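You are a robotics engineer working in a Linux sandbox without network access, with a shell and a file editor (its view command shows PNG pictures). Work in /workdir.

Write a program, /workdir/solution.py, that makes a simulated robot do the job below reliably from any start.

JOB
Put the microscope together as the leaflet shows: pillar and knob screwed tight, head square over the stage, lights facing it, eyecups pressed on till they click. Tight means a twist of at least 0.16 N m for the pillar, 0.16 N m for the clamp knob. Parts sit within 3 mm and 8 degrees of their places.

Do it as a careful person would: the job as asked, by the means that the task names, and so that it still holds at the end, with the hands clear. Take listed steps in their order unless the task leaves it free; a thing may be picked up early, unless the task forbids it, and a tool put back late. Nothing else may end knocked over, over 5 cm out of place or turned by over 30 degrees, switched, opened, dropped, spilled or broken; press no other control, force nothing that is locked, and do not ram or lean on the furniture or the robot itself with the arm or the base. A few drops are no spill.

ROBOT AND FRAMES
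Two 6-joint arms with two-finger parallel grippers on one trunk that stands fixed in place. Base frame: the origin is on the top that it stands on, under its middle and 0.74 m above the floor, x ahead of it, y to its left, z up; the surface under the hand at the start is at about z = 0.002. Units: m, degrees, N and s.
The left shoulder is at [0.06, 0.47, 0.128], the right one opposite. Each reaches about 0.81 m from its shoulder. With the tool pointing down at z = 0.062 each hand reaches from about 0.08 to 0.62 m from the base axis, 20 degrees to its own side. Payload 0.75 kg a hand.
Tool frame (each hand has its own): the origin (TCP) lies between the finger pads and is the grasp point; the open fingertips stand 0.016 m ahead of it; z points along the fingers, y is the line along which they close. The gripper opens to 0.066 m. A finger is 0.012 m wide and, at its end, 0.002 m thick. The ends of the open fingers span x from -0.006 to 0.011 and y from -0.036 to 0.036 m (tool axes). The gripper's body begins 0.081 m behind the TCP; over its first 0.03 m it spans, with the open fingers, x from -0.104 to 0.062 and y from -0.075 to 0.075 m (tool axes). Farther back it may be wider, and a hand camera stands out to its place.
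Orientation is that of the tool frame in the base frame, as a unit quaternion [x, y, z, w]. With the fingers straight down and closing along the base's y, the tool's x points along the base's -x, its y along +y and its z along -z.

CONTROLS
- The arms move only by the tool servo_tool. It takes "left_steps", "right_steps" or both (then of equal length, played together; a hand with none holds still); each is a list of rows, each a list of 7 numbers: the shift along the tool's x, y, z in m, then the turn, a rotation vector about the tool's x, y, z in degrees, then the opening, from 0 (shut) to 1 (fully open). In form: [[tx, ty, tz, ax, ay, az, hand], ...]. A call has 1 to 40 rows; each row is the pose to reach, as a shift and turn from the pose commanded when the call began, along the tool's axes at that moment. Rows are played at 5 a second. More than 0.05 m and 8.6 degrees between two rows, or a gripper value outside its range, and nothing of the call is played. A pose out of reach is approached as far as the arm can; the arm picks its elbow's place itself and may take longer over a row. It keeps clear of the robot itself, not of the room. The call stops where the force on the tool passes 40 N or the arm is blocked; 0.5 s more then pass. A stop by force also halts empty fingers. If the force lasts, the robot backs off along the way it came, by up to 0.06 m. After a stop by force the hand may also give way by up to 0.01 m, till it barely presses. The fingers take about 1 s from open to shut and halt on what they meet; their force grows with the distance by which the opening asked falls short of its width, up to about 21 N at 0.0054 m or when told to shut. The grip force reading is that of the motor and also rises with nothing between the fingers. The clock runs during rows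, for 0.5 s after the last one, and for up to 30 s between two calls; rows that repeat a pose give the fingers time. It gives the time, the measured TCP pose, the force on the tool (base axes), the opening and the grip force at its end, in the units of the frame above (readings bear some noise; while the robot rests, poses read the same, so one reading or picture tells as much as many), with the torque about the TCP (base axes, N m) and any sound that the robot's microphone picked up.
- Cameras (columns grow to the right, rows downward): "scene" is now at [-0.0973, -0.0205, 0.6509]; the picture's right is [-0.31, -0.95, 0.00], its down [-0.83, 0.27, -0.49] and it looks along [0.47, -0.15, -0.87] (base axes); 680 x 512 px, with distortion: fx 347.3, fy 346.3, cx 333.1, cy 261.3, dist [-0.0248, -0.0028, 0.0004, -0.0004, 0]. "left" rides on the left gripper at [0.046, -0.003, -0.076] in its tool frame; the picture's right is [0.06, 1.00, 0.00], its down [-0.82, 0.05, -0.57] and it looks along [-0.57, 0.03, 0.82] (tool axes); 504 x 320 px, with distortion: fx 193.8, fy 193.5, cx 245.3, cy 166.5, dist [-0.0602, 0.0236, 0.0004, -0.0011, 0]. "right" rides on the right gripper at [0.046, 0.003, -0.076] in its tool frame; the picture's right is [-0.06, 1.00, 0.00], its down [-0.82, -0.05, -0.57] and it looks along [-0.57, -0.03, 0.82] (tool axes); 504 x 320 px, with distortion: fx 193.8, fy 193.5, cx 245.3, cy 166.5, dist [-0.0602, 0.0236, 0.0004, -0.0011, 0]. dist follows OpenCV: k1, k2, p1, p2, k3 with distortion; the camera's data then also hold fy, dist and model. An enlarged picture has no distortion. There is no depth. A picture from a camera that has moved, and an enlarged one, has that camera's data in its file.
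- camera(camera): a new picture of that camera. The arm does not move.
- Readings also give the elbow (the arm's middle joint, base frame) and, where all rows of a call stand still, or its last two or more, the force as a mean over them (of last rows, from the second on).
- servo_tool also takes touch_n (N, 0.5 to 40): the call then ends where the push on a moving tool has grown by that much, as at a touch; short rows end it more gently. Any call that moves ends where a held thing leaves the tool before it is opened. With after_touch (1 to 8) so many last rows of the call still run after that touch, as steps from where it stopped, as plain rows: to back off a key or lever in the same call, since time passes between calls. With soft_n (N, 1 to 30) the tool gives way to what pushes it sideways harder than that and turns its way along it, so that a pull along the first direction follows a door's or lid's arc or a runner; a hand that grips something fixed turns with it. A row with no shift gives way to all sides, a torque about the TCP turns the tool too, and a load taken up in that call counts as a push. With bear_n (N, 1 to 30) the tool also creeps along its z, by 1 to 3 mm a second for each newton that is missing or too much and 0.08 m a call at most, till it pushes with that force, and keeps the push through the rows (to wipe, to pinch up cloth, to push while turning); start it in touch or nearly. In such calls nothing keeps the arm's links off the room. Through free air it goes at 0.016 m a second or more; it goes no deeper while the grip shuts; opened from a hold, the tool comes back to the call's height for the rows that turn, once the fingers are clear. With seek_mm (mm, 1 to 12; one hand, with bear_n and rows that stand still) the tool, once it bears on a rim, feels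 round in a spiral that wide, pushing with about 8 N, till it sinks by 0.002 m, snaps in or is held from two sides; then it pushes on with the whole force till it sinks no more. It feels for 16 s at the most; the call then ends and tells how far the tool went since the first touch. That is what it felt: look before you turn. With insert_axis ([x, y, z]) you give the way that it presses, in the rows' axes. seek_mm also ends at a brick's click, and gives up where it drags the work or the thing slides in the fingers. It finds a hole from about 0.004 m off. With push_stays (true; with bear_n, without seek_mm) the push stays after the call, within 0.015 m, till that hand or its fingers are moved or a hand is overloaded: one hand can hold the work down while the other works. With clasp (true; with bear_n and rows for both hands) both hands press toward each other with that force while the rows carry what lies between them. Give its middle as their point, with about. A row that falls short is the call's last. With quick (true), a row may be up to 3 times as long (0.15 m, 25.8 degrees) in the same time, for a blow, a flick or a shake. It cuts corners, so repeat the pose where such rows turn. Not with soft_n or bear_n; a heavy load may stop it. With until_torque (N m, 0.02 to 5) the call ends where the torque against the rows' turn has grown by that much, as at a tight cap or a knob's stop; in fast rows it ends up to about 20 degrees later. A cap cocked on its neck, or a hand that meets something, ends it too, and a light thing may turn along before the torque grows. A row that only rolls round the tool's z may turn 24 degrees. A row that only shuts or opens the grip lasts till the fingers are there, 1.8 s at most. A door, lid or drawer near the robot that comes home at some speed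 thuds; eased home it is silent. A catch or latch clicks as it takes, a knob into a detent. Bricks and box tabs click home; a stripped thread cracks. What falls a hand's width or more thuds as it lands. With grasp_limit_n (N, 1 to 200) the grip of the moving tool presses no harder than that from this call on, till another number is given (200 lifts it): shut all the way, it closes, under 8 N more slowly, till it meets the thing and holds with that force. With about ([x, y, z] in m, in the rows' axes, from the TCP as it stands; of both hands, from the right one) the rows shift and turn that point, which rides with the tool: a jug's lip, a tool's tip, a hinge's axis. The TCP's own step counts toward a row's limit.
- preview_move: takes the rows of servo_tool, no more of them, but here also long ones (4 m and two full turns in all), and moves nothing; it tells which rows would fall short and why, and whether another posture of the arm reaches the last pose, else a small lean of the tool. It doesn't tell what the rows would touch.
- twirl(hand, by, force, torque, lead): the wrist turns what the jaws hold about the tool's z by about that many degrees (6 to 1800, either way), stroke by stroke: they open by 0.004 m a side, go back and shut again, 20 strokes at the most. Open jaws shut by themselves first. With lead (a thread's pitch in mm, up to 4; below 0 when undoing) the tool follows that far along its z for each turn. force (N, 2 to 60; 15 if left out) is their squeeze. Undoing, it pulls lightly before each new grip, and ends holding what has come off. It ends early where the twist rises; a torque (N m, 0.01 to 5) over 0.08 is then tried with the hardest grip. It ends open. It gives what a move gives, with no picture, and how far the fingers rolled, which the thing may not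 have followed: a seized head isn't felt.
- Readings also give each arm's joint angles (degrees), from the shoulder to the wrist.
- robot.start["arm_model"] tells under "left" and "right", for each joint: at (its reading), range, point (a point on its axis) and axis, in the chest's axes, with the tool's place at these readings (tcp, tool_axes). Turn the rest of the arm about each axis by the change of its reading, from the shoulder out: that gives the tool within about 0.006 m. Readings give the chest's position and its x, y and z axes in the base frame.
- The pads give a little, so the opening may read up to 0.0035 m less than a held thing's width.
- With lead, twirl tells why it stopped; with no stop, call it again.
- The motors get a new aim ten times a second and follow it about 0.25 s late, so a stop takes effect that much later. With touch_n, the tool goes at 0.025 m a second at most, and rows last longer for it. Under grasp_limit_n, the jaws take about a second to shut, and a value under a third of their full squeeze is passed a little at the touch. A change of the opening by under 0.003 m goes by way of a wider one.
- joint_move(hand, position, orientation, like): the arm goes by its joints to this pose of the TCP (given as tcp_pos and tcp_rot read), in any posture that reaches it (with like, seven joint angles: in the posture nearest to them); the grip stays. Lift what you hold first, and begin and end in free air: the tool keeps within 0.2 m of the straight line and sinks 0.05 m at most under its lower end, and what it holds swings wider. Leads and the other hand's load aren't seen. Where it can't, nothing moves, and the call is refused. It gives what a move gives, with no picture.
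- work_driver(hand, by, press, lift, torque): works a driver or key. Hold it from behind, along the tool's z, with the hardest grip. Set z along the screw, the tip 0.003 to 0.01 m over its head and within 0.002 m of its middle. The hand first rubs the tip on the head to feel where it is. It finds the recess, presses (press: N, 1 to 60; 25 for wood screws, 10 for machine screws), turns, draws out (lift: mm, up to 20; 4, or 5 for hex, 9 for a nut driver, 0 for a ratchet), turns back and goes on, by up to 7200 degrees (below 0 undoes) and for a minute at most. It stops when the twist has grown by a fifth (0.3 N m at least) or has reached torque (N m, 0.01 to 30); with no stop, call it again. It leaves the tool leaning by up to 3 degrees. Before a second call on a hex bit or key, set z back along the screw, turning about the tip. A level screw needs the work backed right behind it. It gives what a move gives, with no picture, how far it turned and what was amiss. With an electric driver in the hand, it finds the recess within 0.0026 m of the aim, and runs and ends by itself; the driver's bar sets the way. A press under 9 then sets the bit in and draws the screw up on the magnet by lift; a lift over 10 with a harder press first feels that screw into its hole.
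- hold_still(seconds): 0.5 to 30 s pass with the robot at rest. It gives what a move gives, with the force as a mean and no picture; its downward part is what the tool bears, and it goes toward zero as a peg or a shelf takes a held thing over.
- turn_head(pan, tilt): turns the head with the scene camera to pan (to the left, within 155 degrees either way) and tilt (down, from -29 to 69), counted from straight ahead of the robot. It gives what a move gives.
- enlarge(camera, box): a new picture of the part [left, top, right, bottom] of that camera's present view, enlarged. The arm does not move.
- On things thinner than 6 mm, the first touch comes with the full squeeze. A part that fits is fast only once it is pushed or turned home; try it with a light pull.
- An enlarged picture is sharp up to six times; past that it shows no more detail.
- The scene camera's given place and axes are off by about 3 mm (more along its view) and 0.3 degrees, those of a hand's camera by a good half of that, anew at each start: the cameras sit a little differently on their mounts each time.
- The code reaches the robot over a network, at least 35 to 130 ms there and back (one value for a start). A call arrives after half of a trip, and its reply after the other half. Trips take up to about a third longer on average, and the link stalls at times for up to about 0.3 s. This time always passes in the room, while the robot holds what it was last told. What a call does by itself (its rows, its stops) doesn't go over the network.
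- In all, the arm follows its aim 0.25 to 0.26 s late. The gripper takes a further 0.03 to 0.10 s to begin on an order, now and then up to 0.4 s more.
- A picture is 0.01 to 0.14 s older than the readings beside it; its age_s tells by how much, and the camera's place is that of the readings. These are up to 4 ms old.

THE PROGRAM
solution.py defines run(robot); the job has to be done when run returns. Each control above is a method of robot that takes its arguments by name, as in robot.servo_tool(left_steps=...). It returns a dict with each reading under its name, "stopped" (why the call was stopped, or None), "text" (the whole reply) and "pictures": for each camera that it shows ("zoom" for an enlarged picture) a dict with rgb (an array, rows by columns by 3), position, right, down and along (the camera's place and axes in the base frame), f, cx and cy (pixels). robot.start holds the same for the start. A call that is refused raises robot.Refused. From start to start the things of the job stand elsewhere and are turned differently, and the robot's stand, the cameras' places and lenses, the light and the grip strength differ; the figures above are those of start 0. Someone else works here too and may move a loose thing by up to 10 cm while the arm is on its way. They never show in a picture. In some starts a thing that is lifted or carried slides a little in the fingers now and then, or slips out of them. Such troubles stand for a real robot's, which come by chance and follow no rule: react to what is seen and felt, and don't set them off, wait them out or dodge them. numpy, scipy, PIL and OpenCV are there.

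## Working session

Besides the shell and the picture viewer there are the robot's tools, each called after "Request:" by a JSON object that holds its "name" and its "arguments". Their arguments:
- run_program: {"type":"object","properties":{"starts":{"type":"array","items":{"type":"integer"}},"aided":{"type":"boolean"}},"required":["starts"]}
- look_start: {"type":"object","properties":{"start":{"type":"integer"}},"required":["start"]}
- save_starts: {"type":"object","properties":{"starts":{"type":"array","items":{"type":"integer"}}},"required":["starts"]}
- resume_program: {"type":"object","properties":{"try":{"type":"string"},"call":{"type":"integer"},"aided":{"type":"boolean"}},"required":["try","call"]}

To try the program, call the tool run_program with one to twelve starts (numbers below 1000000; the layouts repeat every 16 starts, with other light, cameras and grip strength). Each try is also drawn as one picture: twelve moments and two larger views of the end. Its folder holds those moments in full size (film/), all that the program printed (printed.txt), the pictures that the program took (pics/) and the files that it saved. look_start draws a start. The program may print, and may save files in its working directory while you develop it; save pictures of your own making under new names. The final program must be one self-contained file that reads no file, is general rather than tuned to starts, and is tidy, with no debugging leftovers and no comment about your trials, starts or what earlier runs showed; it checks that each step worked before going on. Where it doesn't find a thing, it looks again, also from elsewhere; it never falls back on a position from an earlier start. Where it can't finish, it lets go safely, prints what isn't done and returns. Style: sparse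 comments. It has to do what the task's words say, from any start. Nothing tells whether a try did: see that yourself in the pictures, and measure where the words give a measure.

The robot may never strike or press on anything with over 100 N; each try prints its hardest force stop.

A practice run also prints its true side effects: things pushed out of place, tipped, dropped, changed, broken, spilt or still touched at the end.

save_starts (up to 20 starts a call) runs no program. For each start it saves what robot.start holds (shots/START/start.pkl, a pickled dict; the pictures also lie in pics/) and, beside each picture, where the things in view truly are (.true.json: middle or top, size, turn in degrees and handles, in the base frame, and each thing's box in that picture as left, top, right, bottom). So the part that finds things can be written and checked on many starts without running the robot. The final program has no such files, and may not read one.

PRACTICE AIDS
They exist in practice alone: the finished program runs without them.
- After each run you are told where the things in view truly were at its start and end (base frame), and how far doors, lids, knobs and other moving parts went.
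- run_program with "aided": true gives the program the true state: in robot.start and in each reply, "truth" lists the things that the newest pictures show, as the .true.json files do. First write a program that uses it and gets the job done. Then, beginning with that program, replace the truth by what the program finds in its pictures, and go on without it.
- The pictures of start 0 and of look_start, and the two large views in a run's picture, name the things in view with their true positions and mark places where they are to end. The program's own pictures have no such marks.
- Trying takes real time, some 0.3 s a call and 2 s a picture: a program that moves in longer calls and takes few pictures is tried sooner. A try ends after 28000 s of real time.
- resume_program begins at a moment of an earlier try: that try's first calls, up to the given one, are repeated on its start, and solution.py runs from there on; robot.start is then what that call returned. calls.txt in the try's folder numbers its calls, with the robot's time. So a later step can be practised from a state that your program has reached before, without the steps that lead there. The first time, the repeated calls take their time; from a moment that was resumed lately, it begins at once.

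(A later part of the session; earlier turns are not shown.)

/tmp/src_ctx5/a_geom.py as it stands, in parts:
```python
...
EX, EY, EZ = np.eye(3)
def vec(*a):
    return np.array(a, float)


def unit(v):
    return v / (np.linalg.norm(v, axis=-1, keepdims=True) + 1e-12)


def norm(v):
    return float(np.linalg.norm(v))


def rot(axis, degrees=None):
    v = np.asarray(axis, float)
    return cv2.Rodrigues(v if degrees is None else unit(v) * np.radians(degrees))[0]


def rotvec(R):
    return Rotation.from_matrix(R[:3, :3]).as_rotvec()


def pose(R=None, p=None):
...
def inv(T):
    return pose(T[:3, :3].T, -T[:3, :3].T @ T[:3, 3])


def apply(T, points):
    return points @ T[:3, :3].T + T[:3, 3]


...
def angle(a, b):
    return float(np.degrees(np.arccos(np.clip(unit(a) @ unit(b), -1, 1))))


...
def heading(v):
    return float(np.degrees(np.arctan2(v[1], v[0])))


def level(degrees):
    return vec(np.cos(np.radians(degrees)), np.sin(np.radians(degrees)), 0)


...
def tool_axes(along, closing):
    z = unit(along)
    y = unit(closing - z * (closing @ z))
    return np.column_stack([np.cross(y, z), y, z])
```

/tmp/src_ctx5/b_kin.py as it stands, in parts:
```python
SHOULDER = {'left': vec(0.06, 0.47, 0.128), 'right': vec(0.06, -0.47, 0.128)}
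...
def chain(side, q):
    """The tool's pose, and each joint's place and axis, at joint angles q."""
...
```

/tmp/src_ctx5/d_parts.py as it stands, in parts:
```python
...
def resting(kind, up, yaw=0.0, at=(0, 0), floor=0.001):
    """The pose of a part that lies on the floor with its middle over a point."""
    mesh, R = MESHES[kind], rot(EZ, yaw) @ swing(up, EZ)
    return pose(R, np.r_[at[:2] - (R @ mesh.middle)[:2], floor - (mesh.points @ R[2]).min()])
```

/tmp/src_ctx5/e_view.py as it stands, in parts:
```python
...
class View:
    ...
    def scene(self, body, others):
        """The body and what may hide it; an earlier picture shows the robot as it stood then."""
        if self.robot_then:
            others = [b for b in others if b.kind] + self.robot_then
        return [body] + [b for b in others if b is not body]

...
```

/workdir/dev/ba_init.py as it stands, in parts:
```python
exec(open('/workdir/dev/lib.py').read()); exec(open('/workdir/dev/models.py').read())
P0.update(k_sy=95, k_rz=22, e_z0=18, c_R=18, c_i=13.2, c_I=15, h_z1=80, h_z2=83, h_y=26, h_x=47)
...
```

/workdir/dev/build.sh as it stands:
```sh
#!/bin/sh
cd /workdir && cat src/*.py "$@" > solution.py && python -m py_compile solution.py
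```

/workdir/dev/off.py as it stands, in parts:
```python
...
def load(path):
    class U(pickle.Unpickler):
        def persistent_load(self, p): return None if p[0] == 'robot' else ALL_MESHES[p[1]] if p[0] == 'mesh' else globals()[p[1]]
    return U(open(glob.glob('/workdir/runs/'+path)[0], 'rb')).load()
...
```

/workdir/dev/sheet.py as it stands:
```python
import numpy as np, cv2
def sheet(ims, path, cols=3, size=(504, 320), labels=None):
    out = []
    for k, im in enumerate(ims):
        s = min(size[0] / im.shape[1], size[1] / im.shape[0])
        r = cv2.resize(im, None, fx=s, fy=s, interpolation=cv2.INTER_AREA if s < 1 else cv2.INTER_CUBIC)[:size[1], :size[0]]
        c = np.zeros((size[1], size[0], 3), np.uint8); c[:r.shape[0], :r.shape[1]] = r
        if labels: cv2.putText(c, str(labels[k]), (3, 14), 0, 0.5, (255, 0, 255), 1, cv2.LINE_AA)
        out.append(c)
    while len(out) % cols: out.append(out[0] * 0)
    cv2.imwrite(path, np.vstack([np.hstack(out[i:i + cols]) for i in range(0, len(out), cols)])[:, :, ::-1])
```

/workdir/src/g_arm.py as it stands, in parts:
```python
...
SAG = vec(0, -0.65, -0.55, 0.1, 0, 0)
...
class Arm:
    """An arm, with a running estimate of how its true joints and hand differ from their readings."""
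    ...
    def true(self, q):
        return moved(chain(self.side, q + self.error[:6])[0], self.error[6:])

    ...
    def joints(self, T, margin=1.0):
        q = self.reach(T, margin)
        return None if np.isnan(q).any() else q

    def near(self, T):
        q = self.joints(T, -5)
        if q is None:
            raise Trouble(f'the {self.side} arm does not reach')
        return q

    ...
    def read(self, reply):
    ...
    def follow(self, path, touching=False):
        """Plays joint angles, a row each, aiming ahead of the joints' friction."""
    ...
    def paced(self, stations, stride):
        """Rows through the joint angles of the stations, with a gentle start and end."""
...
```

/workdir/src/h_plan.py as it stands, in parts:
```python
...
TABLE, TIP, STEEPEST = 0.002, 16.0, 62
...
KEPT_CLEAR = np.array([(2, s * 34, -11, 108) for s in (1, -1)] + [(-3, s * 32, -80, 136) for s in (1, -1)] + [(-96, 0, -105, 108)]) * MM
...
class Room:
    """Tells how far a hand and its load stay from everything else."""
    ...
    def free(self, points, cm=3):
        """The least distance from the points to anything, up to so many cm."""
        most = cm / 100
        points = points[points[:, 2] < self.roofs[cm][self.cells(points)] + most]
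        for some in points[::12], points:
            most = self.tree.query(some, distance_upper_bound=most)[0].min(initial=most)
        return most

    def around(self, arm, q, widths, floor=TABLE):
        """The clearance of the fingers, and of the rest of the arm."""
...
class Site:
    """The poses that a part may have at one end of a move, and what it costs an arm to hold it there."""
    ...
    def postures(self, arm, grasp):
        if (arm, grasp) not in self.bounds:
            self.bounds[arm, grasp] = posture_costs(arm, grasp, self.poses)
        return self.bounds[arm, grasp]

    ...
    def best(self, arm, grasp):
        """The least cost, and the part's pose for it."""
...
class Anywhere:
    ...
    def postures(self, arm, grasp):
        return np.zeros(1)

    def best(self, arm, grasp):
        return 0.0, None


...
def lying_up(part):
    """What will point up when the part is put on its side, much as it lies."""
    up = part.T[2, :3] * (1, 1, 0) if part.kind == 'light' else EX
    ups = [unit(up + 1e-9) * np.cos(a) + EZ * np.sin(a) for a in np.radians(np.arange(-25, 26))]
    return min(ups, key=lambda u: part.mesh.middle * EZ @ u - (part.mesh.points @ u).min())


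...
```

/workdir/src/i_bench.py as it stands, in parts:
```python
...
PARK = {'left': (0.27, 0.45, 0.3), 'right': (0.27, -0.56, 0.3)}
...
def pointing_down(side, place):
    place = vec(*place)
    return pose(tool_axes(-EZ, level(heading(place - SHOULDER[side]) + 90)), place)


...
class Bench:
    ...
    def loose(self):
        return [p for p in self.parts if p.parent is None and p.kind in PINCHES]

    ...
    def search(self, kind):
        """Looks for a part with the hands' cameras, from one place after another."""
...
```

```bash
cd /workdir && cat > /tmp/t1.py <<'E'
exec(open('/workdir/dev/off.py').read())
b=load('028_start16/step_light_456*')
seats=[s for s in b.steps[1] if not s.part]
part=[p for p in b.loose() if p.kind=='light'][0]
goals=[s.T for s in seats]
room=b.room(part)
holds,last=b.holds(part)
stops=b.stops(part,room,lying_up(part))
print(len(stops), lying_up(part), sorted({(round(float(c),1),)+tuple(np.round(apply(P[0],part.mesh.middle)[:2],2).tolist()) for c,P in stops}))
room=Room([],np.zeros((0,3)),b.scene.T[:3,3])
arm=b.arms['right']
for at in ((.3,-.36),(.45,-.4),(.2,-.1)):
  for yaw in range(0,360,30):
    T=resting('light',lying_up(part),yaw,vec(*at),TABLE)
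    site=Site(room,part,[T]); r={}
    for a,g in holds:
        if a is arm and 30<abs(g.lean)<55 and g.point[2]==23 and g.depth==4.5:
            c=site.postures(a,g).min()
            if np.isfinite(c):
                P=T@g.tool; q=a.joints(P)
                r[int(np.sign(g.closing[0])),float(g.lean)]=(round(float(site.best(a,g)[0]),1),np.round(np.array(room.around(a,q,(g.opening,g.width),site.floor))*1000).tolist())
    print(at,yaw,r)
E
python /tmp/t1.py
```

```text
204 [-0.05  1.    0.  ] [(0.4, 0.16, -0.24), (0.5, 0.1, -0.24), (0.5, 0.38, -0.34), (0.6, 0.28, -0.48), (0.7, 0.34, -0.48), (0.8, 0.1, 0.1), (1.3, 0.16, -0.06), (1.4, 0.32, 0.06), (1.5, 0.16, -0.34), (1.7, 0.36, 0.08), (1.8, 0.24, -0.48), (1.9, 0.18, -0.1), (2.2, 0.18, -0.2), (2.2, 0.18, -0.02), (2.3, 0.1, -0.02), (2.4, 0.18, -0.14), (2.4, 0.28, -0.44)]
(0.3, -0.36) 0 {(1, -52.5): (1.0, [20.0, 23.0]), (1, -45.0): (inf, [20.0, 4.0]), (-1, 45.0): (inf, [0.0, 22.0]), (-1, 52.5): (inf, [0.0, 26.0])}
(0.3, -0.36) 30 {(1, -52.5): (0.9, [20.0, 23.0]), (1, -45.0): (inf, [20.0, 4.0]), (-1, 45.0): (inf, [0.0, 22.0]), (-1, 52.5): (inf, [0.0, 26.0])}
(0.3, -0.36) 60 {(1, -52.5): (0.9, [20.0, 23.0]), (1, -45.0): (inf, [20.0, 4.0]), (-1, 45.0): (inf, [0.0, 22.0]), (-1, 52.5): (inf, [0.0, 26.0])}
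(0.3, -0.36) 90 {(1, -52.5): (0.9, [20.0, 23.0]), (1, -45.0): (inf, [20.0, 4.0]), (-1, 45.0): (inf, [0.0, 22.0]), (-1, 52.5): (inf, [0.0, 26.0])}
(0.3, -0.36) 120 {(1, -52.5): (0.9, [20.0, 23.0]), (1, -45.0): (inf, [20.0, 4.0])}
(0.3, -0.36) 150 {(1, -52.5): (0.9, [20.0, 23.0]), (1, -45.0): (inf, [20.0, 4.0]), (-1, 45.0): (inf, [0.0, 22.0]), (-1, 52.5): (inf, [0.0, 26.0])}
(0.3, -0.36) 180 {(1, -52.5): (1.7, [20.0, 23.0]), (1, -45.0): (inf, [20.0, 4.0]), (-1, 45.0): (inf, [0.0, 22.0]), (-1, 52.5): (inf, [0.0, 26.0])}
(0.3, -0.36) 210 {(1, -52.5): (1.8, [20.0, 23.0]), (1, -45.0): (inf, [20.0, 4.0]), (-1, 45.0): (inf, [0.0, 22.0]), (-1, 52.5): (inf, [0.0, 26.0])}
(0.3, -0.36) 240 {(1, -52.5): (1.8, [20.0, 23.0]), (1, -45.0): (inf, [20.0, 4.0]), (-1, 45.0): (inf, [0.0, 22.0]), (-1, 52.5): (inf, [0.0, 26.0])}
(0.3, -0.36) 270 {(1, -52.5): (6.3, [20.0, 23.0]), (-1, 45.0): (inf, [0.0, 9.0]), (-1, 52.5): (inf, [0.0, 25.0])}
(0.3, -0.36) 300 {}
(0.3, -0.36) 330 {(1, -52.5): (1.3, [20.0, 23.0]), (1, -45.0): (inf, [20.0, 4.0]), (-1, 45.0): (inf, [0.0, 22.0]), (-1, 52.5): (inf, [0.0, 26.0])}
(0.45, -0.4) 0 {(1, -52.5): (0.9, [20.0, 23.0]), (1, -45.0): (inf, [20.0, 4.0]), (-1, 45.0): (inf, [0.0, 22.0]), (-1, 52.5): (inf, [0.0, 26.0])}
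(0.45, -0.4) 30 {(1, -52.5): (0.9, [20.0, 23.0]), (1, -45.0): (inf, [20.0, 4.0]), (-1, 45.0): (inf, [0.0, 22.0]), (-1, 52.5): (inf, [0.0, 26.0])}
(0.45, -0.4) 60 {(1, -52.5): (0.9, [20.0, 23.0]), (1, -45.0): (inf, [20.0, 4.0]), (-1, 45.0): (inf, [0.0, 22.0]), (-1, 52.5): (inf, [0.0, 26.0])}
(0.45, -0.4) 90 {(1, -52.5): (0.9, [20.0, 23.0])}
(0.45, -0.4) 120 {(1, -52.5): (0.9, [20.0, 23.0]), (1, -45.0): (inf, [20.0, 4.0]), (-1, 45.0): (inf, [0.0, 22.0]), (-1, 52.5): (inf, [0.0, 26.0])}
(0.45, -0.4) 150 {(1, -52.5): (0.9, [20.0, 23.0]), (1, -45.0): (inf, [20.0, 4.0]), (-1, 45.0): (inf, [0.0, 22.0]), (-1, 52.5): (inf, [0.0, 26.0])}
(0.45, -0.4) 180 {(1, -52.5): (1.3, [20.0, 23.0]), (1, -45.0): (inf, [20.0, 4.0]), (-1, 45.0): (inf, [0.0, 22.0]), (-1, 52.5): (inf, [0.0, 26.0])}
(0.45, -0.4) 210 {(1, -52.5): (1.8, [20.0, 23.0]), (1, -45.0): (inf, [20.0, 4.0]), (-1, 45.0): (inf, [0.0, 22.0]), (-1, 52.5): (inf, [0.0, 26.0])}
(0.45, -0.4) 240 {(1, -52.5): (2.1, [20.0, 23.0]), (1, -45.0): (inf, [20.0, 4.0]), (-1, 45.0): (inf, [0.0, 22.0]), (-1, 52.5): (inf, [0.0, 26.0])}
(0.45, -0.4) 270 {(1, -45.0): (inf, [20.0, 4.0]), (-1, 45.0): (inf, [0.0, 22.0])}
(0.45, -0.4) 300 {(1, -52.5): (3.3, [20.0, 23.0]), (1, -45.0): (inf, [20.0, 4.0]), (-1, 45.0): (inf, [0.0, 22.0]), (-1, 52.5): (inf, [0.0, 26.0])}
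(0.45, -0.4) 330 {(1, -52.5): (1.0, [20.0, 23.0]), (1, -45.0): (inf, [20.0, 4.0]), (-1, 45.0): (inf, [0.0, 22.0]), (-1, 52.5): (inf, [0.0, 26.0])}
(0.2, -0.1) 0 {(1, -52.5): (2.9, [20.0, 23.0]), (1, -45.0): (inf, [20.0, 4.0]), (-1, 45.0): (inf, [0.0, 22.0]), (-1, 52.5): (inf, [0.0, 26.0])}
(0.2, -0.1) 30 {(1, -52.5): (1.0, [20.0, 23.0]), (1, -45.0): (inf, [20.0, 4.0]), (-1, 45.0): (inf, [0.0, 22.0]), (-1, 52.5): (inf, [0.0, 26.0])}
(0.2, -0.1) 60 {(1, -52.5): (0.9, [20.0, 23.0]), (1, -45.0): (inf, [20.0, 4.0]), (-1, 45.0): (inf, [0.0, 22.0]), (-1, 52.5): (inf, [0.0, 26.0])}
(0.2, -0.1) 90 {(1, -52.5): (0.9, [20.0, 23.0]), (1, -45.0): (inf, [20.0, 4.0]), (-1, 45.0): (inf, [0.0, 22.0]), (-1, 52.5): (inf, [0.0, 26.0])}
(0.2, -0.1) 120 {(1, -52.5): (0.9, [20.0, 23.0]), (1, -45.0): (inf, [20.0, 4.0]), (-1, 45.0): (inf, [0.0, 22.0]), (-1, 52.5): (inf, [0.0, 26.0])}
(0.2, -0.1) 150 {(1, -52.5): (0.9, [20.0, 23.0])}
(0.2, -0.1) 180 {(1, -52.5): (0.9, [20.0, 23.0]), (1, -45.0): (inf, [20.0, 4.0]), (-1, 45.0): (inf, [0.0, 22.0]), (-1, 52.5): (inf, [0.0, 26.0])}
(0.2, -0.1) 210 {(1, -52.5): (1.5, [20.0, 23.0]), (1, -45.0): (inf, [20.0, 4.0]), (-1, 45.0): (inf, [0.0, 22.0]), (-1, 52.5): (inf, [0.0, 26.0])}
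(0.2, -0.1) 240 {(1, -52.5): (inf, [20.0, 18.0]), (1, -45.0): (inf, [20.0, -2.0]), (-1, 45.0): (inf, [0.0, -2.0]), (-1, 52.5): (inf, [0.0, 19.0])}
(0.2, -0.1) 270 {(1, -52.5): (1.8, [20.0, 23.0]), (1, -45.0): (inf, [20.0, 4.0]), (-1, 45.0): (inf, [0.0, 22.0]), (-1, 52.5): (inf, [0.0, 26.0])}
(0.2, -0.1) 300 {(1, -52.5): (2.1, [20.0, 23.0]), (1, -45.0): (inf, [20.0, 4.0]), (-1, 45.0): (inf, [0.0, 22.0]), (-1, 52.5): (inf, [0.0, 26.0])}
(0.2, -0.1) 330 {}
```

```bash
cd /workdir && ls runs/028_start17 | tr '\n' ' ' | cut -c1-1500; echo; ls runs/028_start17/pics | head -80 | tr '\n' ' '; grep -E "plan|aside|STEP|RECOVER|search|review" runs/028_start17/log.txt | cut -c1-200 | head -20
```

```text
calls.txt film film.png log.txt look0025.jpg look0028.jpg look0037.jpg look0046.jpg look0051x.jpg map0015.jpg map0067.jpg map0093.jpg map0113.jpg map0164.jpg map0201.jpg map0215.jpg map0227.jpg map0239.jpg map0251.jpg map0263.jpg map0275.jpg map0287.jpg map0299.jpg map0311.jpg map0323.jpg map0335.jpg pics printed.txt solution.py step_plate_113.pkl step_plate_15.pkl step_plate_164.pkl step_plate_201.pkl step_plate_215.pkl step_plate_227.pkl step_plate_239.pkl step_plate_251.pkl step_plate_263.pkl step_plate_275.pkl step_plate_287.pkl step_plate_299.pkl step_plate_311.pkl step_plate_323.pkl step_plate_335.pkl step_plate_46.pkl step_plate_67.pkl step_plate_93.pkl 

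000_left.json 000_left.png 000_right.json 000_right.png 000_scene.json 000_scene.png 005_scene.json 005_scene.png 006_scene.json 006_scene.png 007_zoom.json 007_zoom.png 008_zoom.json 008_zoom.png 009_zoom.json 009_zoom.png 010_zoom.json 010_zoom.png 011_zoom.json 011_zoom.png 012_zoom.json 012_zoom.png 013_zoom.json 013_zoom.png 014_zoom.json 014_zoom.png 015_zoom.json 015_zoom.png 016_zoom.json 016_zoom.png 020_right.json 020_right.png 021_zoom.json 021_zoom.png 022_zoom.json 022_zoom.png 024_scene.json 024_scene.png 027_right.json 027_right.png 028_zoom.json 028_zoom.png 031_right.json 031_right.png 032_zoom.json 032_zoom.png 039_scene.json 039_scene.png 040_right.json 040_right.png 041_zoom.json 041_zoom.png 042_zoom.json 042_zoom.png 050_right.json 050_right.png 051_zoom.json 051_zoom.png 052_zoom.json 052_zoom.png 053_zoom.json 053_zoom.png 056_scene.json 056_scene.png 057_right.json 057_right.png 058_zoom.json 058_zoom.png 067_scene.json 067_scene.png 068_zoom.json 068_zoom.png 069_zoom.json 069_zoom.png 070_zoom.json 070_zoom.png 071_zoom.json 071_zoom.png 072_zoom.json 072_zoom.png [15 9s] ==== STEP plate
[15 9s] aside pillar at [ 91.3 -63.3  75. ] right lean 7.5 depth 13.0 open 46 q [ 82.2  12.6 101.4   7.5  63.6 105.3] -> [ 73.8 -15.4 134.8   8.1  63.   70. ] end [ 100. -240.    2.] cpu 3
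[46 75s] ==== STEP plate
[46 75s] plan plate at [ 99.4 -44.3   5. ] cost 2.69 direct True right lean 7.5 depth 3.0 open 66 q [81.9 25.6 95.5  7.4 64.2 59. ] -> [45.2 20.6 99.1  2.8 68.2 18.2] end [ 336.1 -182.6   22.7] 
[51 81s] RECOVER Lost('the plate is not where it was') 
[67 93s] review missing ['plate'] cpu 9
[67 93s] ==== STEP plate
[93 143s] search missing [] cpu 15
[93 143s] ==== STEP plate
[93 143s] plan plate at [42.1 -1.9  5. ] cost inf direct True none 
[93 143s] aside eyepiece at [ 456.7 -150.3   20.6] right lean 7.5 depth 6.0 open 45 q [ 40.4  41.7  63.1  -2.8  83.1 -31.8] -> [76.  45.1 56.5  3.1 86.3 20.3] end [180.  40.   2.] 
[97 158s] RECOVER Lost('the plate is not where it was') 
[113 168s] review missing ['plate'] cpu 9
[113 168s] ==== STEP plate
[150 228s] RECOVER Trouble('the plate is nowhere to be seen') 
    return self.search(seats[0].kind)
  File "solution.py", line 1503, in search
[164 239s] review missing ['plate'] cpu 5
[164 239s] ==== STEP plate
[201 296s] search missing [] cpu 14
```

```bash
cd /workdir && ls runs/028_start17/pics | grep -E "right|left" | grep png | tr '\n' ' '; python - <<'E'
import cv2,numpy as np,glob
d='/workdir/runs/028_start17/pics/'
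fs=sorted(glob.glob(d+'*.png'))
sel=[f for f in fs if 85<=int(f.split('/')[-1][:3])<=100]
print([f.split('/')[-1] for f in sel])
ims=[cv2.resize(cv2.imread(f),(400,260)) for f in sel][:12]
ims+= [np.zeros_like(ims[0])]*(12-len(ims))
cv2.imwrite('/tmp/a.png',np.vstack([np.hstack(ims[i:i+4]) for i in (0,4,8)]))
E
```

```text
000_left.png 000_right.png 020_right.png 027_right.png 031_right.png 040_right.png 050_right.png 057_right.png 080_right.png 089_left.png 093_left.png 103_right.png 133_right.png 143_left.png 153_right.png 160_right.png 166_right.png 188_right.png 199_left.png 209_right.png 215_right.png 222_right.png ['089_left.png', '090_zoom.png', '093_left.png', '094_zoom.png', '095_zoom.png', '096_zoom.png', '097_zoom.png']
```

View /tmp/a.png

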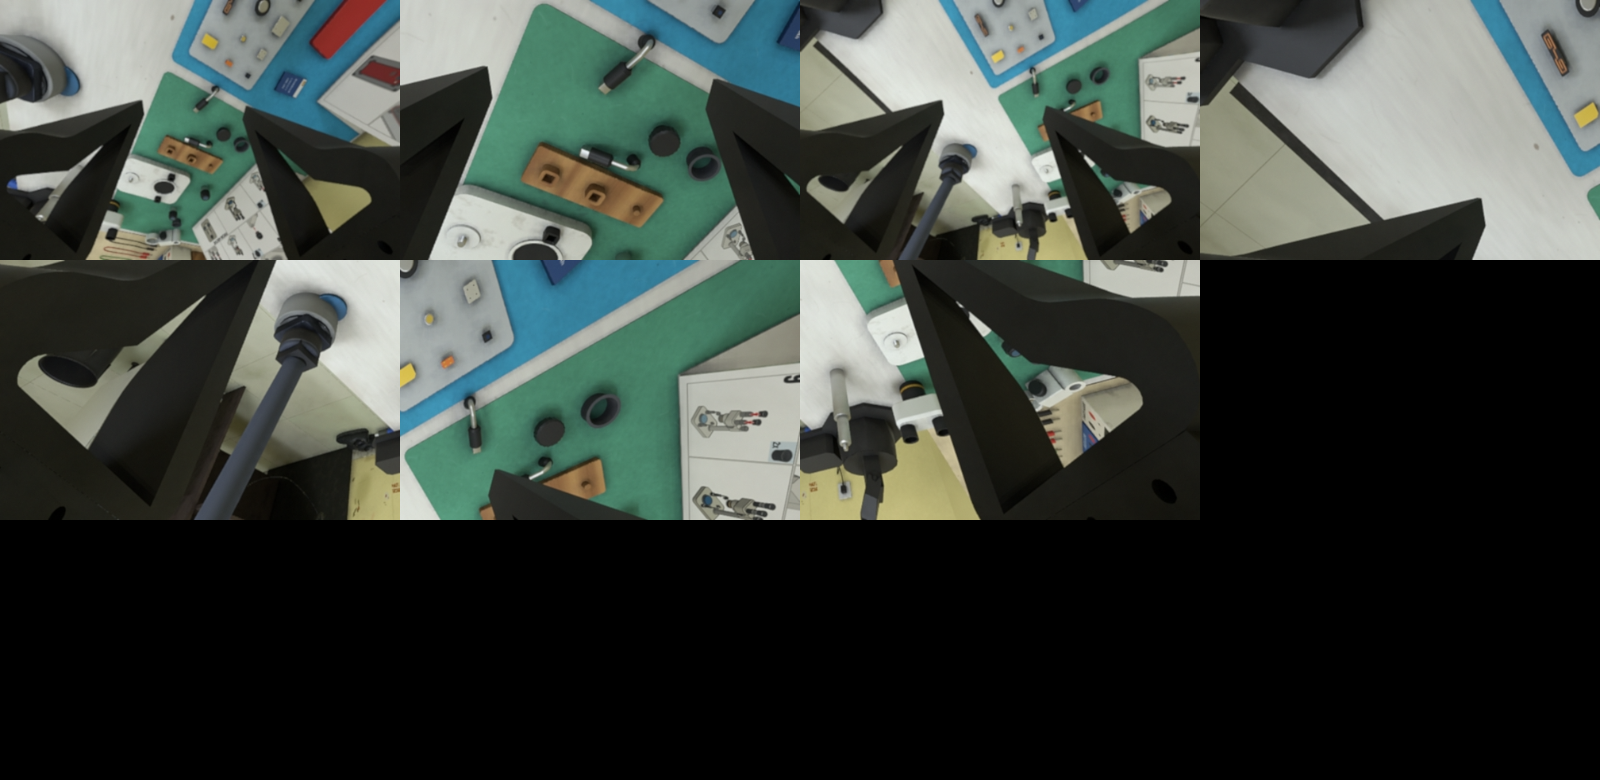

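```bash
cd /workdir && python - <<'E'
import cv2,numpy as np,glob,json
d='/workdir/runs/028_start17/pics/'
a=cv2.imread(d+'095_zoom.png');print(a.shape)
h,w=a.shape[:2]
a=a[int(.05*h):int(.5*h),int(.55*w):]
b=cv2.imread(d+'089_left.png')[20:150,0:130]
c=cv2.imread(d+'067_scene.png')[330:500,220:400]
r=lambda i:cv2.resize(i,(i.shape[1]*450//i.shape[0],450),interpolation=cv2.INTER_CUBIC)
cv2.imwrite('/tmp/a.png',(np.hstack([r(a),r(b),r(c)])/255.)**0.7*255)
E
tail -25 runs/028_start17/printed.txt | cut -c1-200; cat runs/028_start17/calls.txt | head -3 | cut -c1-200
```

```text
(319, 504, 3)
Setback: the plate is not where it was.
Setback: the plate is not where it was.
Setback: the plate is nowhere to be seen.
Setback: the plate cannot be taken.
Setback: the plate cannot be taken.
Setback: the plate cannot be taken.
Setback: the plate cannot be taken.
Setback: the plate cannot be taken.
Setback: the plate cannot be taken.
Setback: the plate cannot be taken.
Setback: the plate cannot be taken.
Setback: the plate cannot be taken.
Setback: the plate cannot be taken.
Setback: the plate cannot be taken.
Setback: the plate cannot be taken.
Not fitted: plate, light, light, pillar, bracket, knob, head, eyepiece, eyepiece, eyecup, eyecup.
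1 3.5 s servo_tool
2 7.7 s servo_tool
3 9.0 s turn_head[ WARN:0@0.724] global loadsave.cpp:1063 imwrite_ Unsupported depth image for selected encoder is fallbacked to CV_8U.
```

View /tmp/a.png

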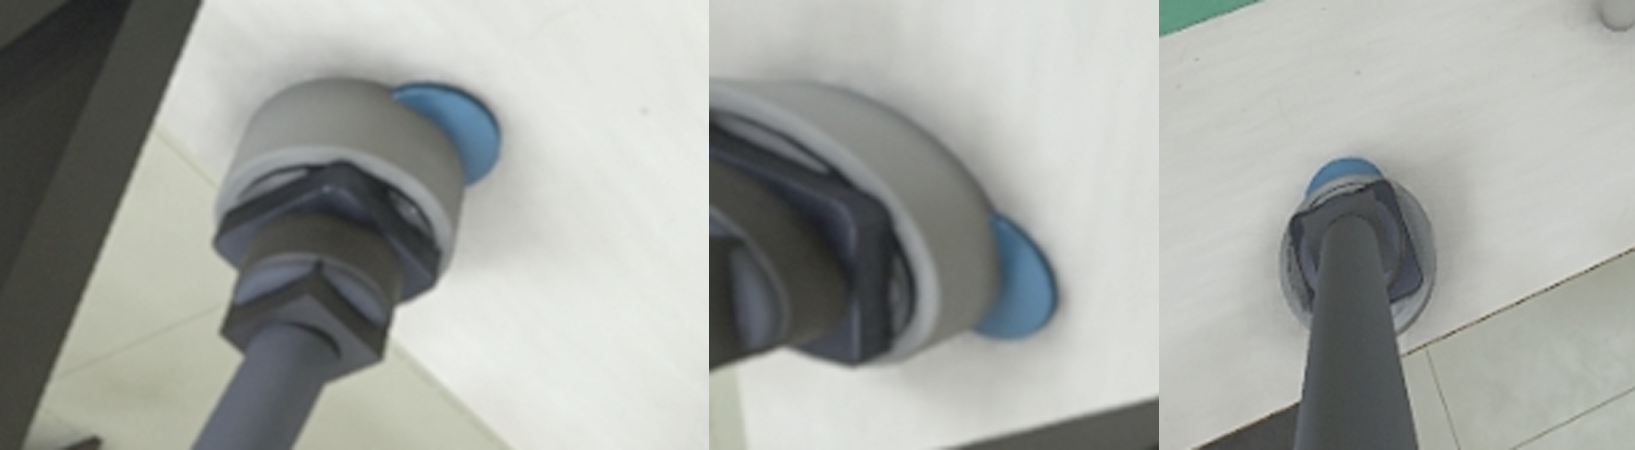

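```bash
cd /workdir && cat dev/x.py; cat dev/sub.py; python - <<'E'
import json,glob,numpy as np
for n in range(16):
    fs=glob.glob(f'/workdir/shots/{n}/pics/*scene*.true.json')
    if not fs: continue
    t=json.load(open(fs[0]))
    t=t if isinstance(t,list) else t.get('things',t)
    K={'microscope base':'base','gooseneck light':'light','stage plate':'plate','focus bracket':'bracket','microscope head':'head','eyepiece':'eyepiece','pillar':'pillar','clamp knob':'knob','eyecup':'eyecup'}
    print(n,' '.join(f"{K[o['name']][:5]}({o['centre'][0]*100:.0f},{o['centre'][1]*100:.0f})" for o in t if o['name'] in K and 'centre' in o))
E
```

```text
def run(robot):
    import pickle
    arms = {s: Arm(robot, s) for s in ('right', 'left')}
    for s, arm in arms.items():
        out = arm.T[:3, 3] - SHOULDER[s]
        lifted = SHOULDER[s] * (1, 1, 0) + level(heading(out)) * min(norm(out[:2]), 0.38) + EZ * max(0.3, arm.T[2, 3])
        arm.follow(arm.paced([arm.q] + [arm.near(pointing_down(s, p)) for p in (lifted, PARK[s])], 0.04))
    arm = arms['right']
    r = robot.servo_tool(right_steps=[[0, 0, 0.01, 0, 0, 0, 1]]); arm.read(r)
    arm.follow(arm.paced([arm.q, arm.near(pointing_down('right', (0.36, -0.36, 0.25)))], 0.04))
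    C = chain('right', arm.aim + SAG)[0]
    def rows(*poses):
        o = inv(C)
        return [[float(v) for v in np.r_[(o @ P)[:3, 3], np.degrees(rotvec(o @ P)), 1]] for P in poses]
    rng = np.random.default_rng(1); data = []
    while len(data) < 450:
        out = level(rng.uniform(-35, 95))
        z = rot(level(rng.uniform(0, 360)), rng.uniform(0, 1) ** 1.5 * 62) @ -EZ
        R = tool_axes(z, level(rng.uniform(0, 360)))
        h = rng.uniform(0.015, 0.16)
        line = [pose(R, SHOULDER['right'] * (1, 1, 0) + out * (d + 0.06 * z @ out) + EZ * h) for d in np.arange(0.27, 0.11, -0.005)]
        qs = [arm.joints(T, 4) for T in line]
        n = next((k for k, q in enumerate(qs) if q is None or q[4] < 18), len(qs))
        if n < 22 or np.abs(np.diff(qs[:n], axis=0)).max() > 20: continue
        mids = [chain('right', arm.q + (qs[0] - arm.q) * s)[0] for s in np.linspace(0, 1, 9)[1:-1]]
        try: t = robot.preview_move(right_steps=rows(*mids, *line[:n]))['text']
        except robot.Refused as e: t = 'REFUSED ' + str(e)
        data.append((line[:n], t))
    pickle.dump((data, C, arm.T, robot.start['arm_model']), open('prev.pkl', 'wb'))
def sub(path, *pairs):
    path='/workdir/'+path
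    s=open(path).read()
    for a,b in zip(pairs[::2],pairs[1::2]):
        if isinstance(a,tuple): a=s[s.index(a[0]):s.index(a[1],s.index(a[0]))] if a[1] else s[s.index(a[0]):]
        assert a in s,(path,a)
        s=s.replace(a,b)
    open(path,'w').write(s)
0 base(34,-20) light(26,-6) light(31,-2) plate(9,-9) brack(33,-46) head(15,-32) eyepi(46,-30) eyepi(56,-41) pilla(30,-9) knob(37,4) eyecu(45,4) eyecu(24,10)
1 base(30,-19) light(35,-0) light(31,10) plate(10,-5) brack(45,-48) head(21,-36) eyepi(45,-15) eyepi(41,-30) pilla(9,-7) knob(38,4) eyecu(46,-37) eyecu(45,4)
2 base(25,-19) light(39,8) light(49,9) plate(25,8) brack(30,-47) head(33,-36) eyepi(42,-3) eyepi(23,-36) pilla(35,14) knob(8,-23) eyecu(36,-7) eyecu(8,-16)
3 base(34,-17) light(22,-36) light(43,-3) plate(18,6) brack(43,-44) head(31,-31) eyepi(47,-32) eyepi(40,-31) pilla(19,-19) knob(50,-6) eyecu(49,-20) eyecu(43,4)
4 base(22,-18) light(42,-12) light(20,-4) plate(38,-19) brack(26,-45) head(46,-33) eyepi(18,-30) eyepi(49,-46) pilla(49,-14) knob(33,4) eyecu(43,11) eyecu(37,-11)
5 base(18,-20) light(33,-9) light(23,-7) plate(40,5) brack(40,-43) head(37,-55) eyepi(25,-34) eyepi(35,-21) pilla(31,-36) knob(30,10) eyecu(22,10) eyecu(46,-34)
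6 base(20,-19) light(39,-5) light(26,2) plate(16,-4) brack(24,-38) head(40,-30) eyepi(49,-8) eyepi(46,-42) pilla(46,19) knob(28,10) eyecu(39,8) eyecu(39,-12)
7 base(34,-20) light(31,10) light(24,19) plate(28,10) brack(39,-46) head(30,-35) eyepi(40,3) eyepi(49,-23) pilla(43,-8) knob(14,8) eyecu(47,-0) eyecu(40,11)
8 base(30,-17) light(48,-14) light(17,11) plate(32,6) brack(24,-34) head(43,-31) eyepi(42,-38) eyepi(40,-48) pilla(24,12) knob(45,1) eyecu(44,12) eyecu(44,-19)
9 base(31,-18) light(22,1) light(50,-2) plate(13,0) brack(38,-44) head(17,-34) eyepi(22,-43) eyepi(28,-34) pilla(46,5) knob(34,4) eyecu(34,-31) eyecu(48,-30)
10 base(34,-20) light(26,-11) light(48,0) plate(13,2) brack(34,-49) head(32,-37) eyepi(43,-31) eyepi(44,-42) pilla(18,-14) knob(20,11) eyecu(42,5) eyecu(26,2)
11 base(35,-19) light(46,11) light(16,2) plate(14,4) brack(34,-51) head(20,-35) eyepi(49,-13) eyepi(29,-32) pilla(28,6) knob(35,4) eyecu(36,-33) eyecu(48,-3)
12 base(31,-24) light(15,3) light(13,-18) plate(11,-18) brack(28,-52) head(19,-37) eyepi(43,-40) eyepi(34,-41) pilla(43,-11) knob(16,-8) eyecu(24,1) eyecu(39,-0)
13 base(37,-20) light(43,-10) light(21,-4) plate(20,-21) brack(44,-46) head(32,-35) eyepi(49,-33) eyepi(38,6) pilla(26,9) knob(50,5) eyecu(46,-3) eyecu(28,5)
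14 base(35,-24) light(51,4) light(39,21) plate(15,-4) brack(24,-44) head(48,-49) eyepi(31,-8) eyepi(44,-36) pilla(47,-10) knob(17,9) eyecu(42,-9) eyecu(45,12)
15 base(26,-19) light(37,-32) light(10,-6) plate(9,-8) brack(32,-49) head(21,-36) eyepi(37,-22) eyepi(46,-43) pilla(25,10) knob(29,4) eyecu(40,-36) eyecu(39,-15)
```

```bash
cd /workdir && cat > dev/x.py <<'E'

def run(robot):
    import pickle
    arms = {s: Arm(robot, s) for s in ('right', 'left')}
    for s, arm in arms.items():
        out = arm.T[:3, 3] - SHOULDER[s]
        lifted = SHOULDER[s] * (1, 1, 0) + level(heading(out)) * min(norm(out[:2]), 0.38) + EZ * max(0.3, arm.T[2, 3])
        arm.follow(arm.paced([arm.q] + [arm.near(pointing_down(s, p)) for p in (lifted, PARK[s])], 0.04))
    arm = arms['right']
    arm.follow(arm.paced([arm.q, arm.near(pointing_down('right', (0.25, -0.12, 0.25)))], 0.04))
    C = chain('right', arm.aim + SAG)[0]
    def rows(*poses):
        o = inv(C)
        return [[float(v) for v in np.r_[(o @ P)[:3, 3], np.degrees(rotvec(o @ P)), 1]] for P in poses]
    rng = np.random.default_rng(1); data = []
    while len(data) < 300:
        out = level(rng.uniform(-100, 60))
        z = rot(level(rng.uniform(0, 360)), rng.uniform(0, 1) * 55) @ -EZ
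        if z @ out > 0.2: continue
        R = tool_axes(z, level(rng.uniform(0, 360)))
        h = rng.uniform(0.02, 0.05) if len(data) < 220 else rng.uniform(0.05, 0.3)
        line = [pose(R, out * d + EZ * h) for d in np.arange(0.19, 0.025, -0.005)]
        qs = [arm.joints(T, 4) for T in line]
        n = next((k for k, q in enumerate(qs) if q is None or q[4] < 18), len(qs))
        if n < 30 or np.abs(np.diff(qs[:n], axis=0)).max() > 20: continue
        mids = [chain('right', arm.q + (qs[0] - arm.q) * s)[0] for s in np.linspace(0, 1, 8)[1:-1]]
        try: t = robot.preview_move(right_steps=rows(*mids, *line[:n]))['text']
        except robot.Refused as e: t = 'REFUSED ' + str(e)
        data.append((line[:n], t))
    pickle.dump((data, C, arm.T), open('prev.pkl', 'wb'))
E
dev/build.sh dev/hook.py dev/x.py; ls runs | tail -8
```

```text
025_start6
025_start9
026_start3
027_start3
028_start16
028_start17
028_start23
028_start41
```

Request:
{"name": "resume_program", "arguments": {"try": "028_start17", "call": 1}}

```text
start 17: the program crashed; ended at 4 s after 0 calls; force stops 0; side effects: none; picture: runs/029_start17/film.png
truly, at the start (base frame, m): microscope base middle [0.297, -0.187, 0.019], turned 91.0 degrees; gooseneck light middle [0.348, -0.005, 0.009], turned 14.0 degrees; gooseneck light middle [0.308, 0.096, 0.008], turned 72.0 degrees; stage plate middle [0.097, -0.048, 0.004], turned 169.0 degrees; focus bracket middle [0.447, -0.479, 0.025], turned -55.0 degrees; microscope head middle [0.214, -0.362, 0.054], turned -3.0 degrees; eyepiece middle [0.453, -0.154, 0.022], turned -67.0 degrees; eyepiece middle [0.41, -0.298, 0.022], turned -154.0 degrees; pillar middle [0.086, -0.066, 0.082], turned -10.0 degrees; clamp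 knob middle [0.385, 0.044, 0.014], turned -95.0 degrees; eyecup middle [0.456, -0.369, 0.012], turned 153.0 degrees; eyecup middle [0.446, 0.037, 0.012], turned 147.0 degrees; peg rack middle [0.353, -0.055, 0.013], turned -91.0 degrees; phone camera middle [0.354, 0.175, 0.016], turned -90.0 degrees; earphone jack middle [0.308, 0.175, 0.016], turned -90.0 degrees; sim card middle [0.26, 0.187, 0.013], turned -90.0 degrees
truly, at the end (base frame, m): microscope base middle [0.297, -0.187, 0.019], turned 91.0 degrees; gooseneck light middle [0.348, -0.005, 0.009], turned 14.0 degrees; gooseneck light middle [0.308, 0.096, 0.008], turned 72.0 degrees; stage plate middle [0.097, -0.048, 0.004], turned 169.0 degrees; focus bracket middle [0.447, -0.479, 0.025], turned -55.0 degrees; microscope head middle [0.214, -0.362, 0.054], turned -3.0 degrees; eyepiece middle [0.453, -0.154, 0.022], turned -67.0 degrees; eyepiece middle [0.41, -0.298, 0.022], turned -154.0 degrees; pillar middle [0.086, -0.066, 0.082], turned -10.0 degrees; clamp knob middle [0.385, 0.044, 0.014], turned -95.0 degrees; eyecup middle [0.456, -0.369, 0.012], turned 153.0 degrees; eyecup middle [0.446, 0.037, 0.012], turned 147.0 degrees; peg rack middle [0.353, -0.055, 0.013], turned -91.0 degrees; phone camera middle [0.354, 0.175, 0.016], turned -90.0 degrees; earphone jack middle [0.308, 0.175, 0.016], turned -90.0 degrees; sim card middle [0.26, 0.187, 0.013], turned -90.0 degrees
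Traceback (most recent call last):
  File "solution.py", line 2274, in run
    arms = {s: Arm(robot, s) for s in ('right', 'left')}
               ~~~^^^^^^^^^^
  File "solution.py", line 828, in __init__
    self.eye = Eye(robot, side, robot.start['pictures'][side], self.hand)
                                ~~~~~~~~~~~~~~~~~~~~~~~^^^^^^
KeyError: 'right'
```

Request:
{"name": "resume_program", "arguments": {"try": "028_start17", "call": 0}}

```text
refused: call: 1 to 335 in that try
```

```bash
cd /workdir && python - <<'E'
s=open('dev/x.py').read()
s=s.replace("    import pickle\n","    import pickle\n    robot.start['pictures'] = {s: robot.camera(camera=s)['pictures'][s] for s in ('right', 'left')}\n")
open('dev/x.py','w').write(s)
E
dev/build.sh dev/hook.py dev/x.py
```

```text
(no output)
```

Request:
{"name": "resume_program", "arguments": {"try": "028_start17", "call": 1}}

```text
start 17: the program ran to its end; ended at 53 s after 305 calls; force stops 0; side effects: none; picture: runs/030_start17/film.png
truly, at the start (base frame, m): microscope base middle [0.297, -0.187, 0.019], turned 91.0 degrees; gooseneck light middle [0.348, -0.005, 0.009], turned 14.0 degrees; gooseneck light middle [0.308, 0.096, 0.008], turned 72.0 degrees; stage plate middle [0.097, -0.048, 0.004], turned 169.0 degrees; focus bracket middle [0.447, -0.479, 0.025], turned -55.0 degrees; microscope head middle [0.214, -0.362, 0.054], turned -3.0 degrees; eyepiece middle [0.453, -0.154, 0.022], turned -67.0 degrees; eyepiece middle [0.41, -0.298, 0.022], turned -154.0 degrees; pillar middle [0.086, -0.066, 0.082], turned -10.0 degrees; clamp knob middle [0.385, 0.044, 0.014], turned -95.0 degrees; eyecup middle [0.456, -0.369, 0.012], turned 153.0 degrees; eyecup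 middle [0.446, 0.037, 0.012], turned 147.0 degrees; peg rack middle [0.353, -0.055, 0.013], turned -91.0 degrees; phone camera middle [0.354, 0.175, 0.016], turned -90.0 degrees; earphone jack middle [0.308, 0.175, 0.016], turned -90.0 degrees; sim card middle [0.26, 0.187, 0.013], turned -90.0 degrees
truly, at the end (base frame, m): microscope base middle [0.297, -0.187, 0.019], turned 91.0 degrees; gooseneck light middle [0.348, -0.005, 0.009], turned 14.0 degrees; gooseneck light middle [0.308, 0.096, 0.008], turned 72.0 degrees; stage plate middle [0.097, -0.048, 0.004], turned 169.0 degrees; focus bracket middle [0.447, -0.479, 0.025], turned -55.0 degrees; microscope head middle [0.214, -0.362, 0.054], turned -3.0 degrees; eyepiece middle [0.453, -0.154, 0.022], turned -67.0 degrees; eyepiece middle [0.41, -0.298, 0.022], turned -154.0 degrees; pillar middle [0.086, -0.066, 0.082], turned -10.0 degrees; clamp knob middle [0.385, 0.044, 0.014], turned -95.0 degrees; eyecup middle [0.456, -0.369, 0.012], turned 153.0 degrees; eyecup middle [0.446, 0.037, 0.012], turned 147.0 degrees; peg rack middle [0.353, -0.055, 0.013], turned -91.0 degrees; keypad middle [0.308, 0.54, 0.015], turned -87.0 degrees; torch module middle [0.26, 0.313, 0.016], turned -90.0 degrees; microphone middle [0.308, 0.315, 0.014], turned -90.0 degrees
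```

```bash
cd /workdir && cat > /tmp/t2.py <<'E'
exec(open('/workdir/dev/lib.py').read())
import re,collections
data,C,T=pickle.load(open('/workdir/runs/030_start17/prev.pkl','rb'))
print(collections.Counter(re.sub(r'[\d.]+','#',t)[:150] for _,t in data).most_common(5))
print([t for _,t in data if 'short' in t][0][:500])
out=[]
for line,t in data:
    m=re.search(r'row (\d+)',t)
    k=int(m.group(1))-7 if m else None
    if k is not None and k>=0:
        P=line[k]; out.append(np.r_[norm(P[:2,3])*1000,heading(P[:3,3]),P[2,3]*1000,angle(P[:3,2],-EZ),angle(P[:3,0]*(1,1,0),-P[:3,3]*(1,1,0))])
out=np.array(out); print(len(out)); print(np.round(out[np.argsort(-out[:,0])][::max(1,len(out)//25)]))
E
python /tmp/t2.py
```

```text
[("right hand would fall short: row #, #, #, #, #, #, #, #, #, #, #, #, # (row #: the arm would meet the robot's body; short by # m and # degrees; no cle", 34), ('every row is in reach', 28), ("right hand would fall short: row #, #, #, #, #, #, #, #, #, #, #, # (row #: the arm would meet the robot's body; short by # m and # degrees; no clear ", 27), ("right hand would fall short: row #, #, #, #, #, #, #, #, #, #, #, #, #, # (row #: the arm would meet the robot's body; short by # m and # degrees; no ", 26), ("right hand would fall short: row #, #, #, #, #, #, #, #, #, #, #, #, #, #, # (row #: the arm would meet the robot's body; short by # m and # degrees; ", 21)]
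right hand would fall short: row 21, 22, 23, 24, 25, 26, 27, 28, 29, 30, 31, 32, 33, 34, 35, 36, 37, 38, 39 (row 21: the arm would meet the robot's body; short by 0.004 m and 0.0 degrees; no clear posture reaches the last pose from here)
266
[[190. -68.  44.   8.  47.]
 [135. -83.  29.   5. 167.]
 [115. -36.  24.  22.  79.]
 [105. -96.  22.   4. 147.]
 [100. -27.  37.   3.  76.]
 [100.  -4.  33.   3.  62.]
 [ 95.  15.  46.   2.  89.]
 [ 95.  15.  25.   7.  88.]
 [ 95. -40.  46.   3.  79.]
 [ 90. -38.  44.  52.  67.]
 [ 90.  22.  47.  14. 108.]
 [ 90. -67.  48.  31.  55.]
 [ 85. -63.  50.  11.  87.]
 [ 85.  -0.  43.   4. 134.]
 [ 85. -94.  44.   3.  58.]
 [ 80. -17.  26.  13. 180.]
 [ 80. -26.  21.  41. 143.]
 [ 75. -33.  49.  15.  27.]
 [ 70.  21.  37.   9.  11.]
 [ 70. -39. 151.  26. 110.]
 [ 65. -11.  42.   0.  20.]
 [ 60. -27.  28.  22.  11.]
 [ 60. -17.  38.  34. 153.]
 [ 55.   1. 149.  20. 151.]
 [ 50. -79. 131.  54.  80.]
 [ 45. -56. 132.  22.  96.]
 [ 35. -63. 106.   7. 154.]]
```

```bash
cd /workdir && cat > /tmp/t2.py <<'E'
exec(open('/workdir/dev/lib.py').read())
import re,collections
from scipy.optimize import least_squares
data,C,T=pickle.load(open('/workdir/runs/030_start17/prev.pkl','rb'))
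hit=[];free=[]
for line,t in data:
    m=re.search(r'row (\d+)',t)
    k=int(m.group(1))-7 if m else None
    if k is None: free.append(line[-1])
    elif k>0 and "robot's body" in t:
        s=float(re.search(r'short by ([\d.]+) m',t).group(1))
        P=line[k].copy(); P[:3,3]+=unit(line[0][:3,3]-line[1][:3,3])*min(s,.005); hit.append(P)
    elif k>0: print(t[:200])
hit=np.array(hit);free=np.array(free);print(len(hit),len(free))
def clear(T,x,K=KEPT_CLEAR):
    p=K[:,:3]@np.swapaxes(T[...,:3,:3],-1,-2)+T[...,None,:3,3]
    d=np.linalg.norm(np.maximum(np.abs(p-(x[3],0,0))-x[:3],0),axis=-1)-K[:,3]
    return d.min(-1)
def res(x): return np.r_[clear(hit,x),np.minimum(clear(free,x),0)]*1000
r=least_squares(res,[.02,.02,.05,0],loss='soft_l1',f_scale=4);print(r.x*1000,np.percentile(res(r.x)[:len(hit)],[0,5,25,50,75,95,100]),res(r.x)[len(hit):].min())
def clear2(T,x,K=KEPT_CLEAR):
    p=K[:,:3]@np.swapaxes(T[...,:3,:3],-1,-2)+T[...,None,:3,3]
    top=vec(x[1],0,x[2]); s=np.clip(p@top/(top@top),0,1)
    d=np.linalg.norm(p-s[...,None]*top,axis=-1)-K[:,3]-x[0]
    return d.min(-1)
def res(x): return np.r_[clear2(hit,x),np.minimum(clear2(free,x),0)]*1000
for x0 in ([0,0,.05],[0,-.1,.3]):
  r=least_squares(res,x0,loss='soft_l1',f_scale=4);print(r.x*1000,np.percentile(res(r.x)[:len(hit)],[0,5,25,50,75,95,100]),res(r.x)[len(hit):].min())
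pickle.dump((hit,free),open('/tmp/mast.pkl','wb'))
E
python /tmp/t2.py
```

```text
256 28
[-36.82 -33.18  69.33  -1.73] [-30.89 -16.4   -7.28   0.35   7.99  45.47 147.98] -4.894379477302577
[  -33.13 -8324.93 21117.98] [-57.73 -31.08  -6.61   0.51   5.81  12.28  20.83] -18.272630737974602
[ -33.13 -832.57 2111.99] [-57.73 -31.08  -6.61   0.51   5.81  12.28  20.83] -18.272540605003684
```

```bash
cd /workdir && cat > /tmp/t2.py <<'E'
exec(open('/workdir/dev/lib.py').read())
from scipy.optimize import least_squares
hit,free=pickle.load(open('/tmp/mast.pkl','rb'))
def P(T): return (KEPT_CLEAR[:,:3]@np.swapaxes(T[...,:3,:3],-1,-2)+T[...,None,:3,3])*1000
ph,pf=P(hit),P(free)
R=KEPT_CLEAR[:,3]*1000
def seg(p,a,b):
    s=np.clip((p-a)@(b-a)/((b-a)@(b-a)),0,1); return np.linalg.norm(p-a-s[...,None]*(b-a),axis=-1)
def box(p,c,h): return np.linalg.norm(np.maximum(np.abs(p-c)-h,0),axis=-1)
models={
 'cap':(lambda p,x:seg(p,vec(x[0],0,0),vec(x[1],0,x[2]))-R-x[3],[0,0,80,-30]),
 'cap+r':(lambda p,x:seg(p,vec(x[0],0,0),vec(x[1],0,x[2]))-np.array([x[3],x[3],x[4],x[4],x[5]]),[0,0,80,75,100,75]),
 'two':(lambda p,x:np.minimum(seg(p,vec(x[0],0,0),vec(x[0],0,x[1]))-R-x[2],seg(p,vec(x[3],0,100),vec(x[4],0,500))-R-x[5]),[0,60,-30,0,-150,-50]),
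 'box+cap':(lambda p,x:np.minimum(box(p,vec(x[0],0,0),vec(x[6],x[7],x[1]))-R-x[2],seg(p,vec(x[3],0,100),vec(x[4],0,500))-R-x[5]),[0,60,-60,0,-150,-50,25,25]),
}
for n,(f,x0) in models.items():
    res=lambda x:np.r_[f(ph,x).min(-1),np.minimum(f(pf,x).min(-1),0)]
    r=least_squares(res,x0,loss='soft_l1',f_scale=3);e=res(r.x)
    print(n,r.x,np.percentile(e[:len(hit)],[0,5,25,50,75,95,99,100]),e[len(hit):].min(), np.bincount(f(ph,r.x).argmin(-1)))
E
python /tmp/t2.py
```

```text
cap [    37.73 -18517.78  42922.64    -59.3 ] [-29.39 -14.07  -4.05  -0.13   4.88  14.84  20.39  28.3 ] -16.567136234411905 [59 48 64 44 41]
cap+r [  20.14 -434.76 1262.53   63.81   28.57   51.39] [-24.19 -13.47  -3.49   0.65   3.59  11.44  19.23  25.59] -18.331861773795893 [122  90   0   0  44]
two [   3.98   42.22  -41.54    3.96 -142.98  -71.9 ] [-20.37  -8.43  -2.84  -0.05   3.09   8.83  13.57  21.97] -15.587567770296161 [80 65 43 28 40]
box+cap [ -16.14   42.86  -42.5     3.96 -142.98  -71.9    21.68   -0.97] [-20.37  -8.59  -2.77  -0.13   3.04   8.41  13.45  21.77] -15.587567899532317 [80 63 45 28 40]
```

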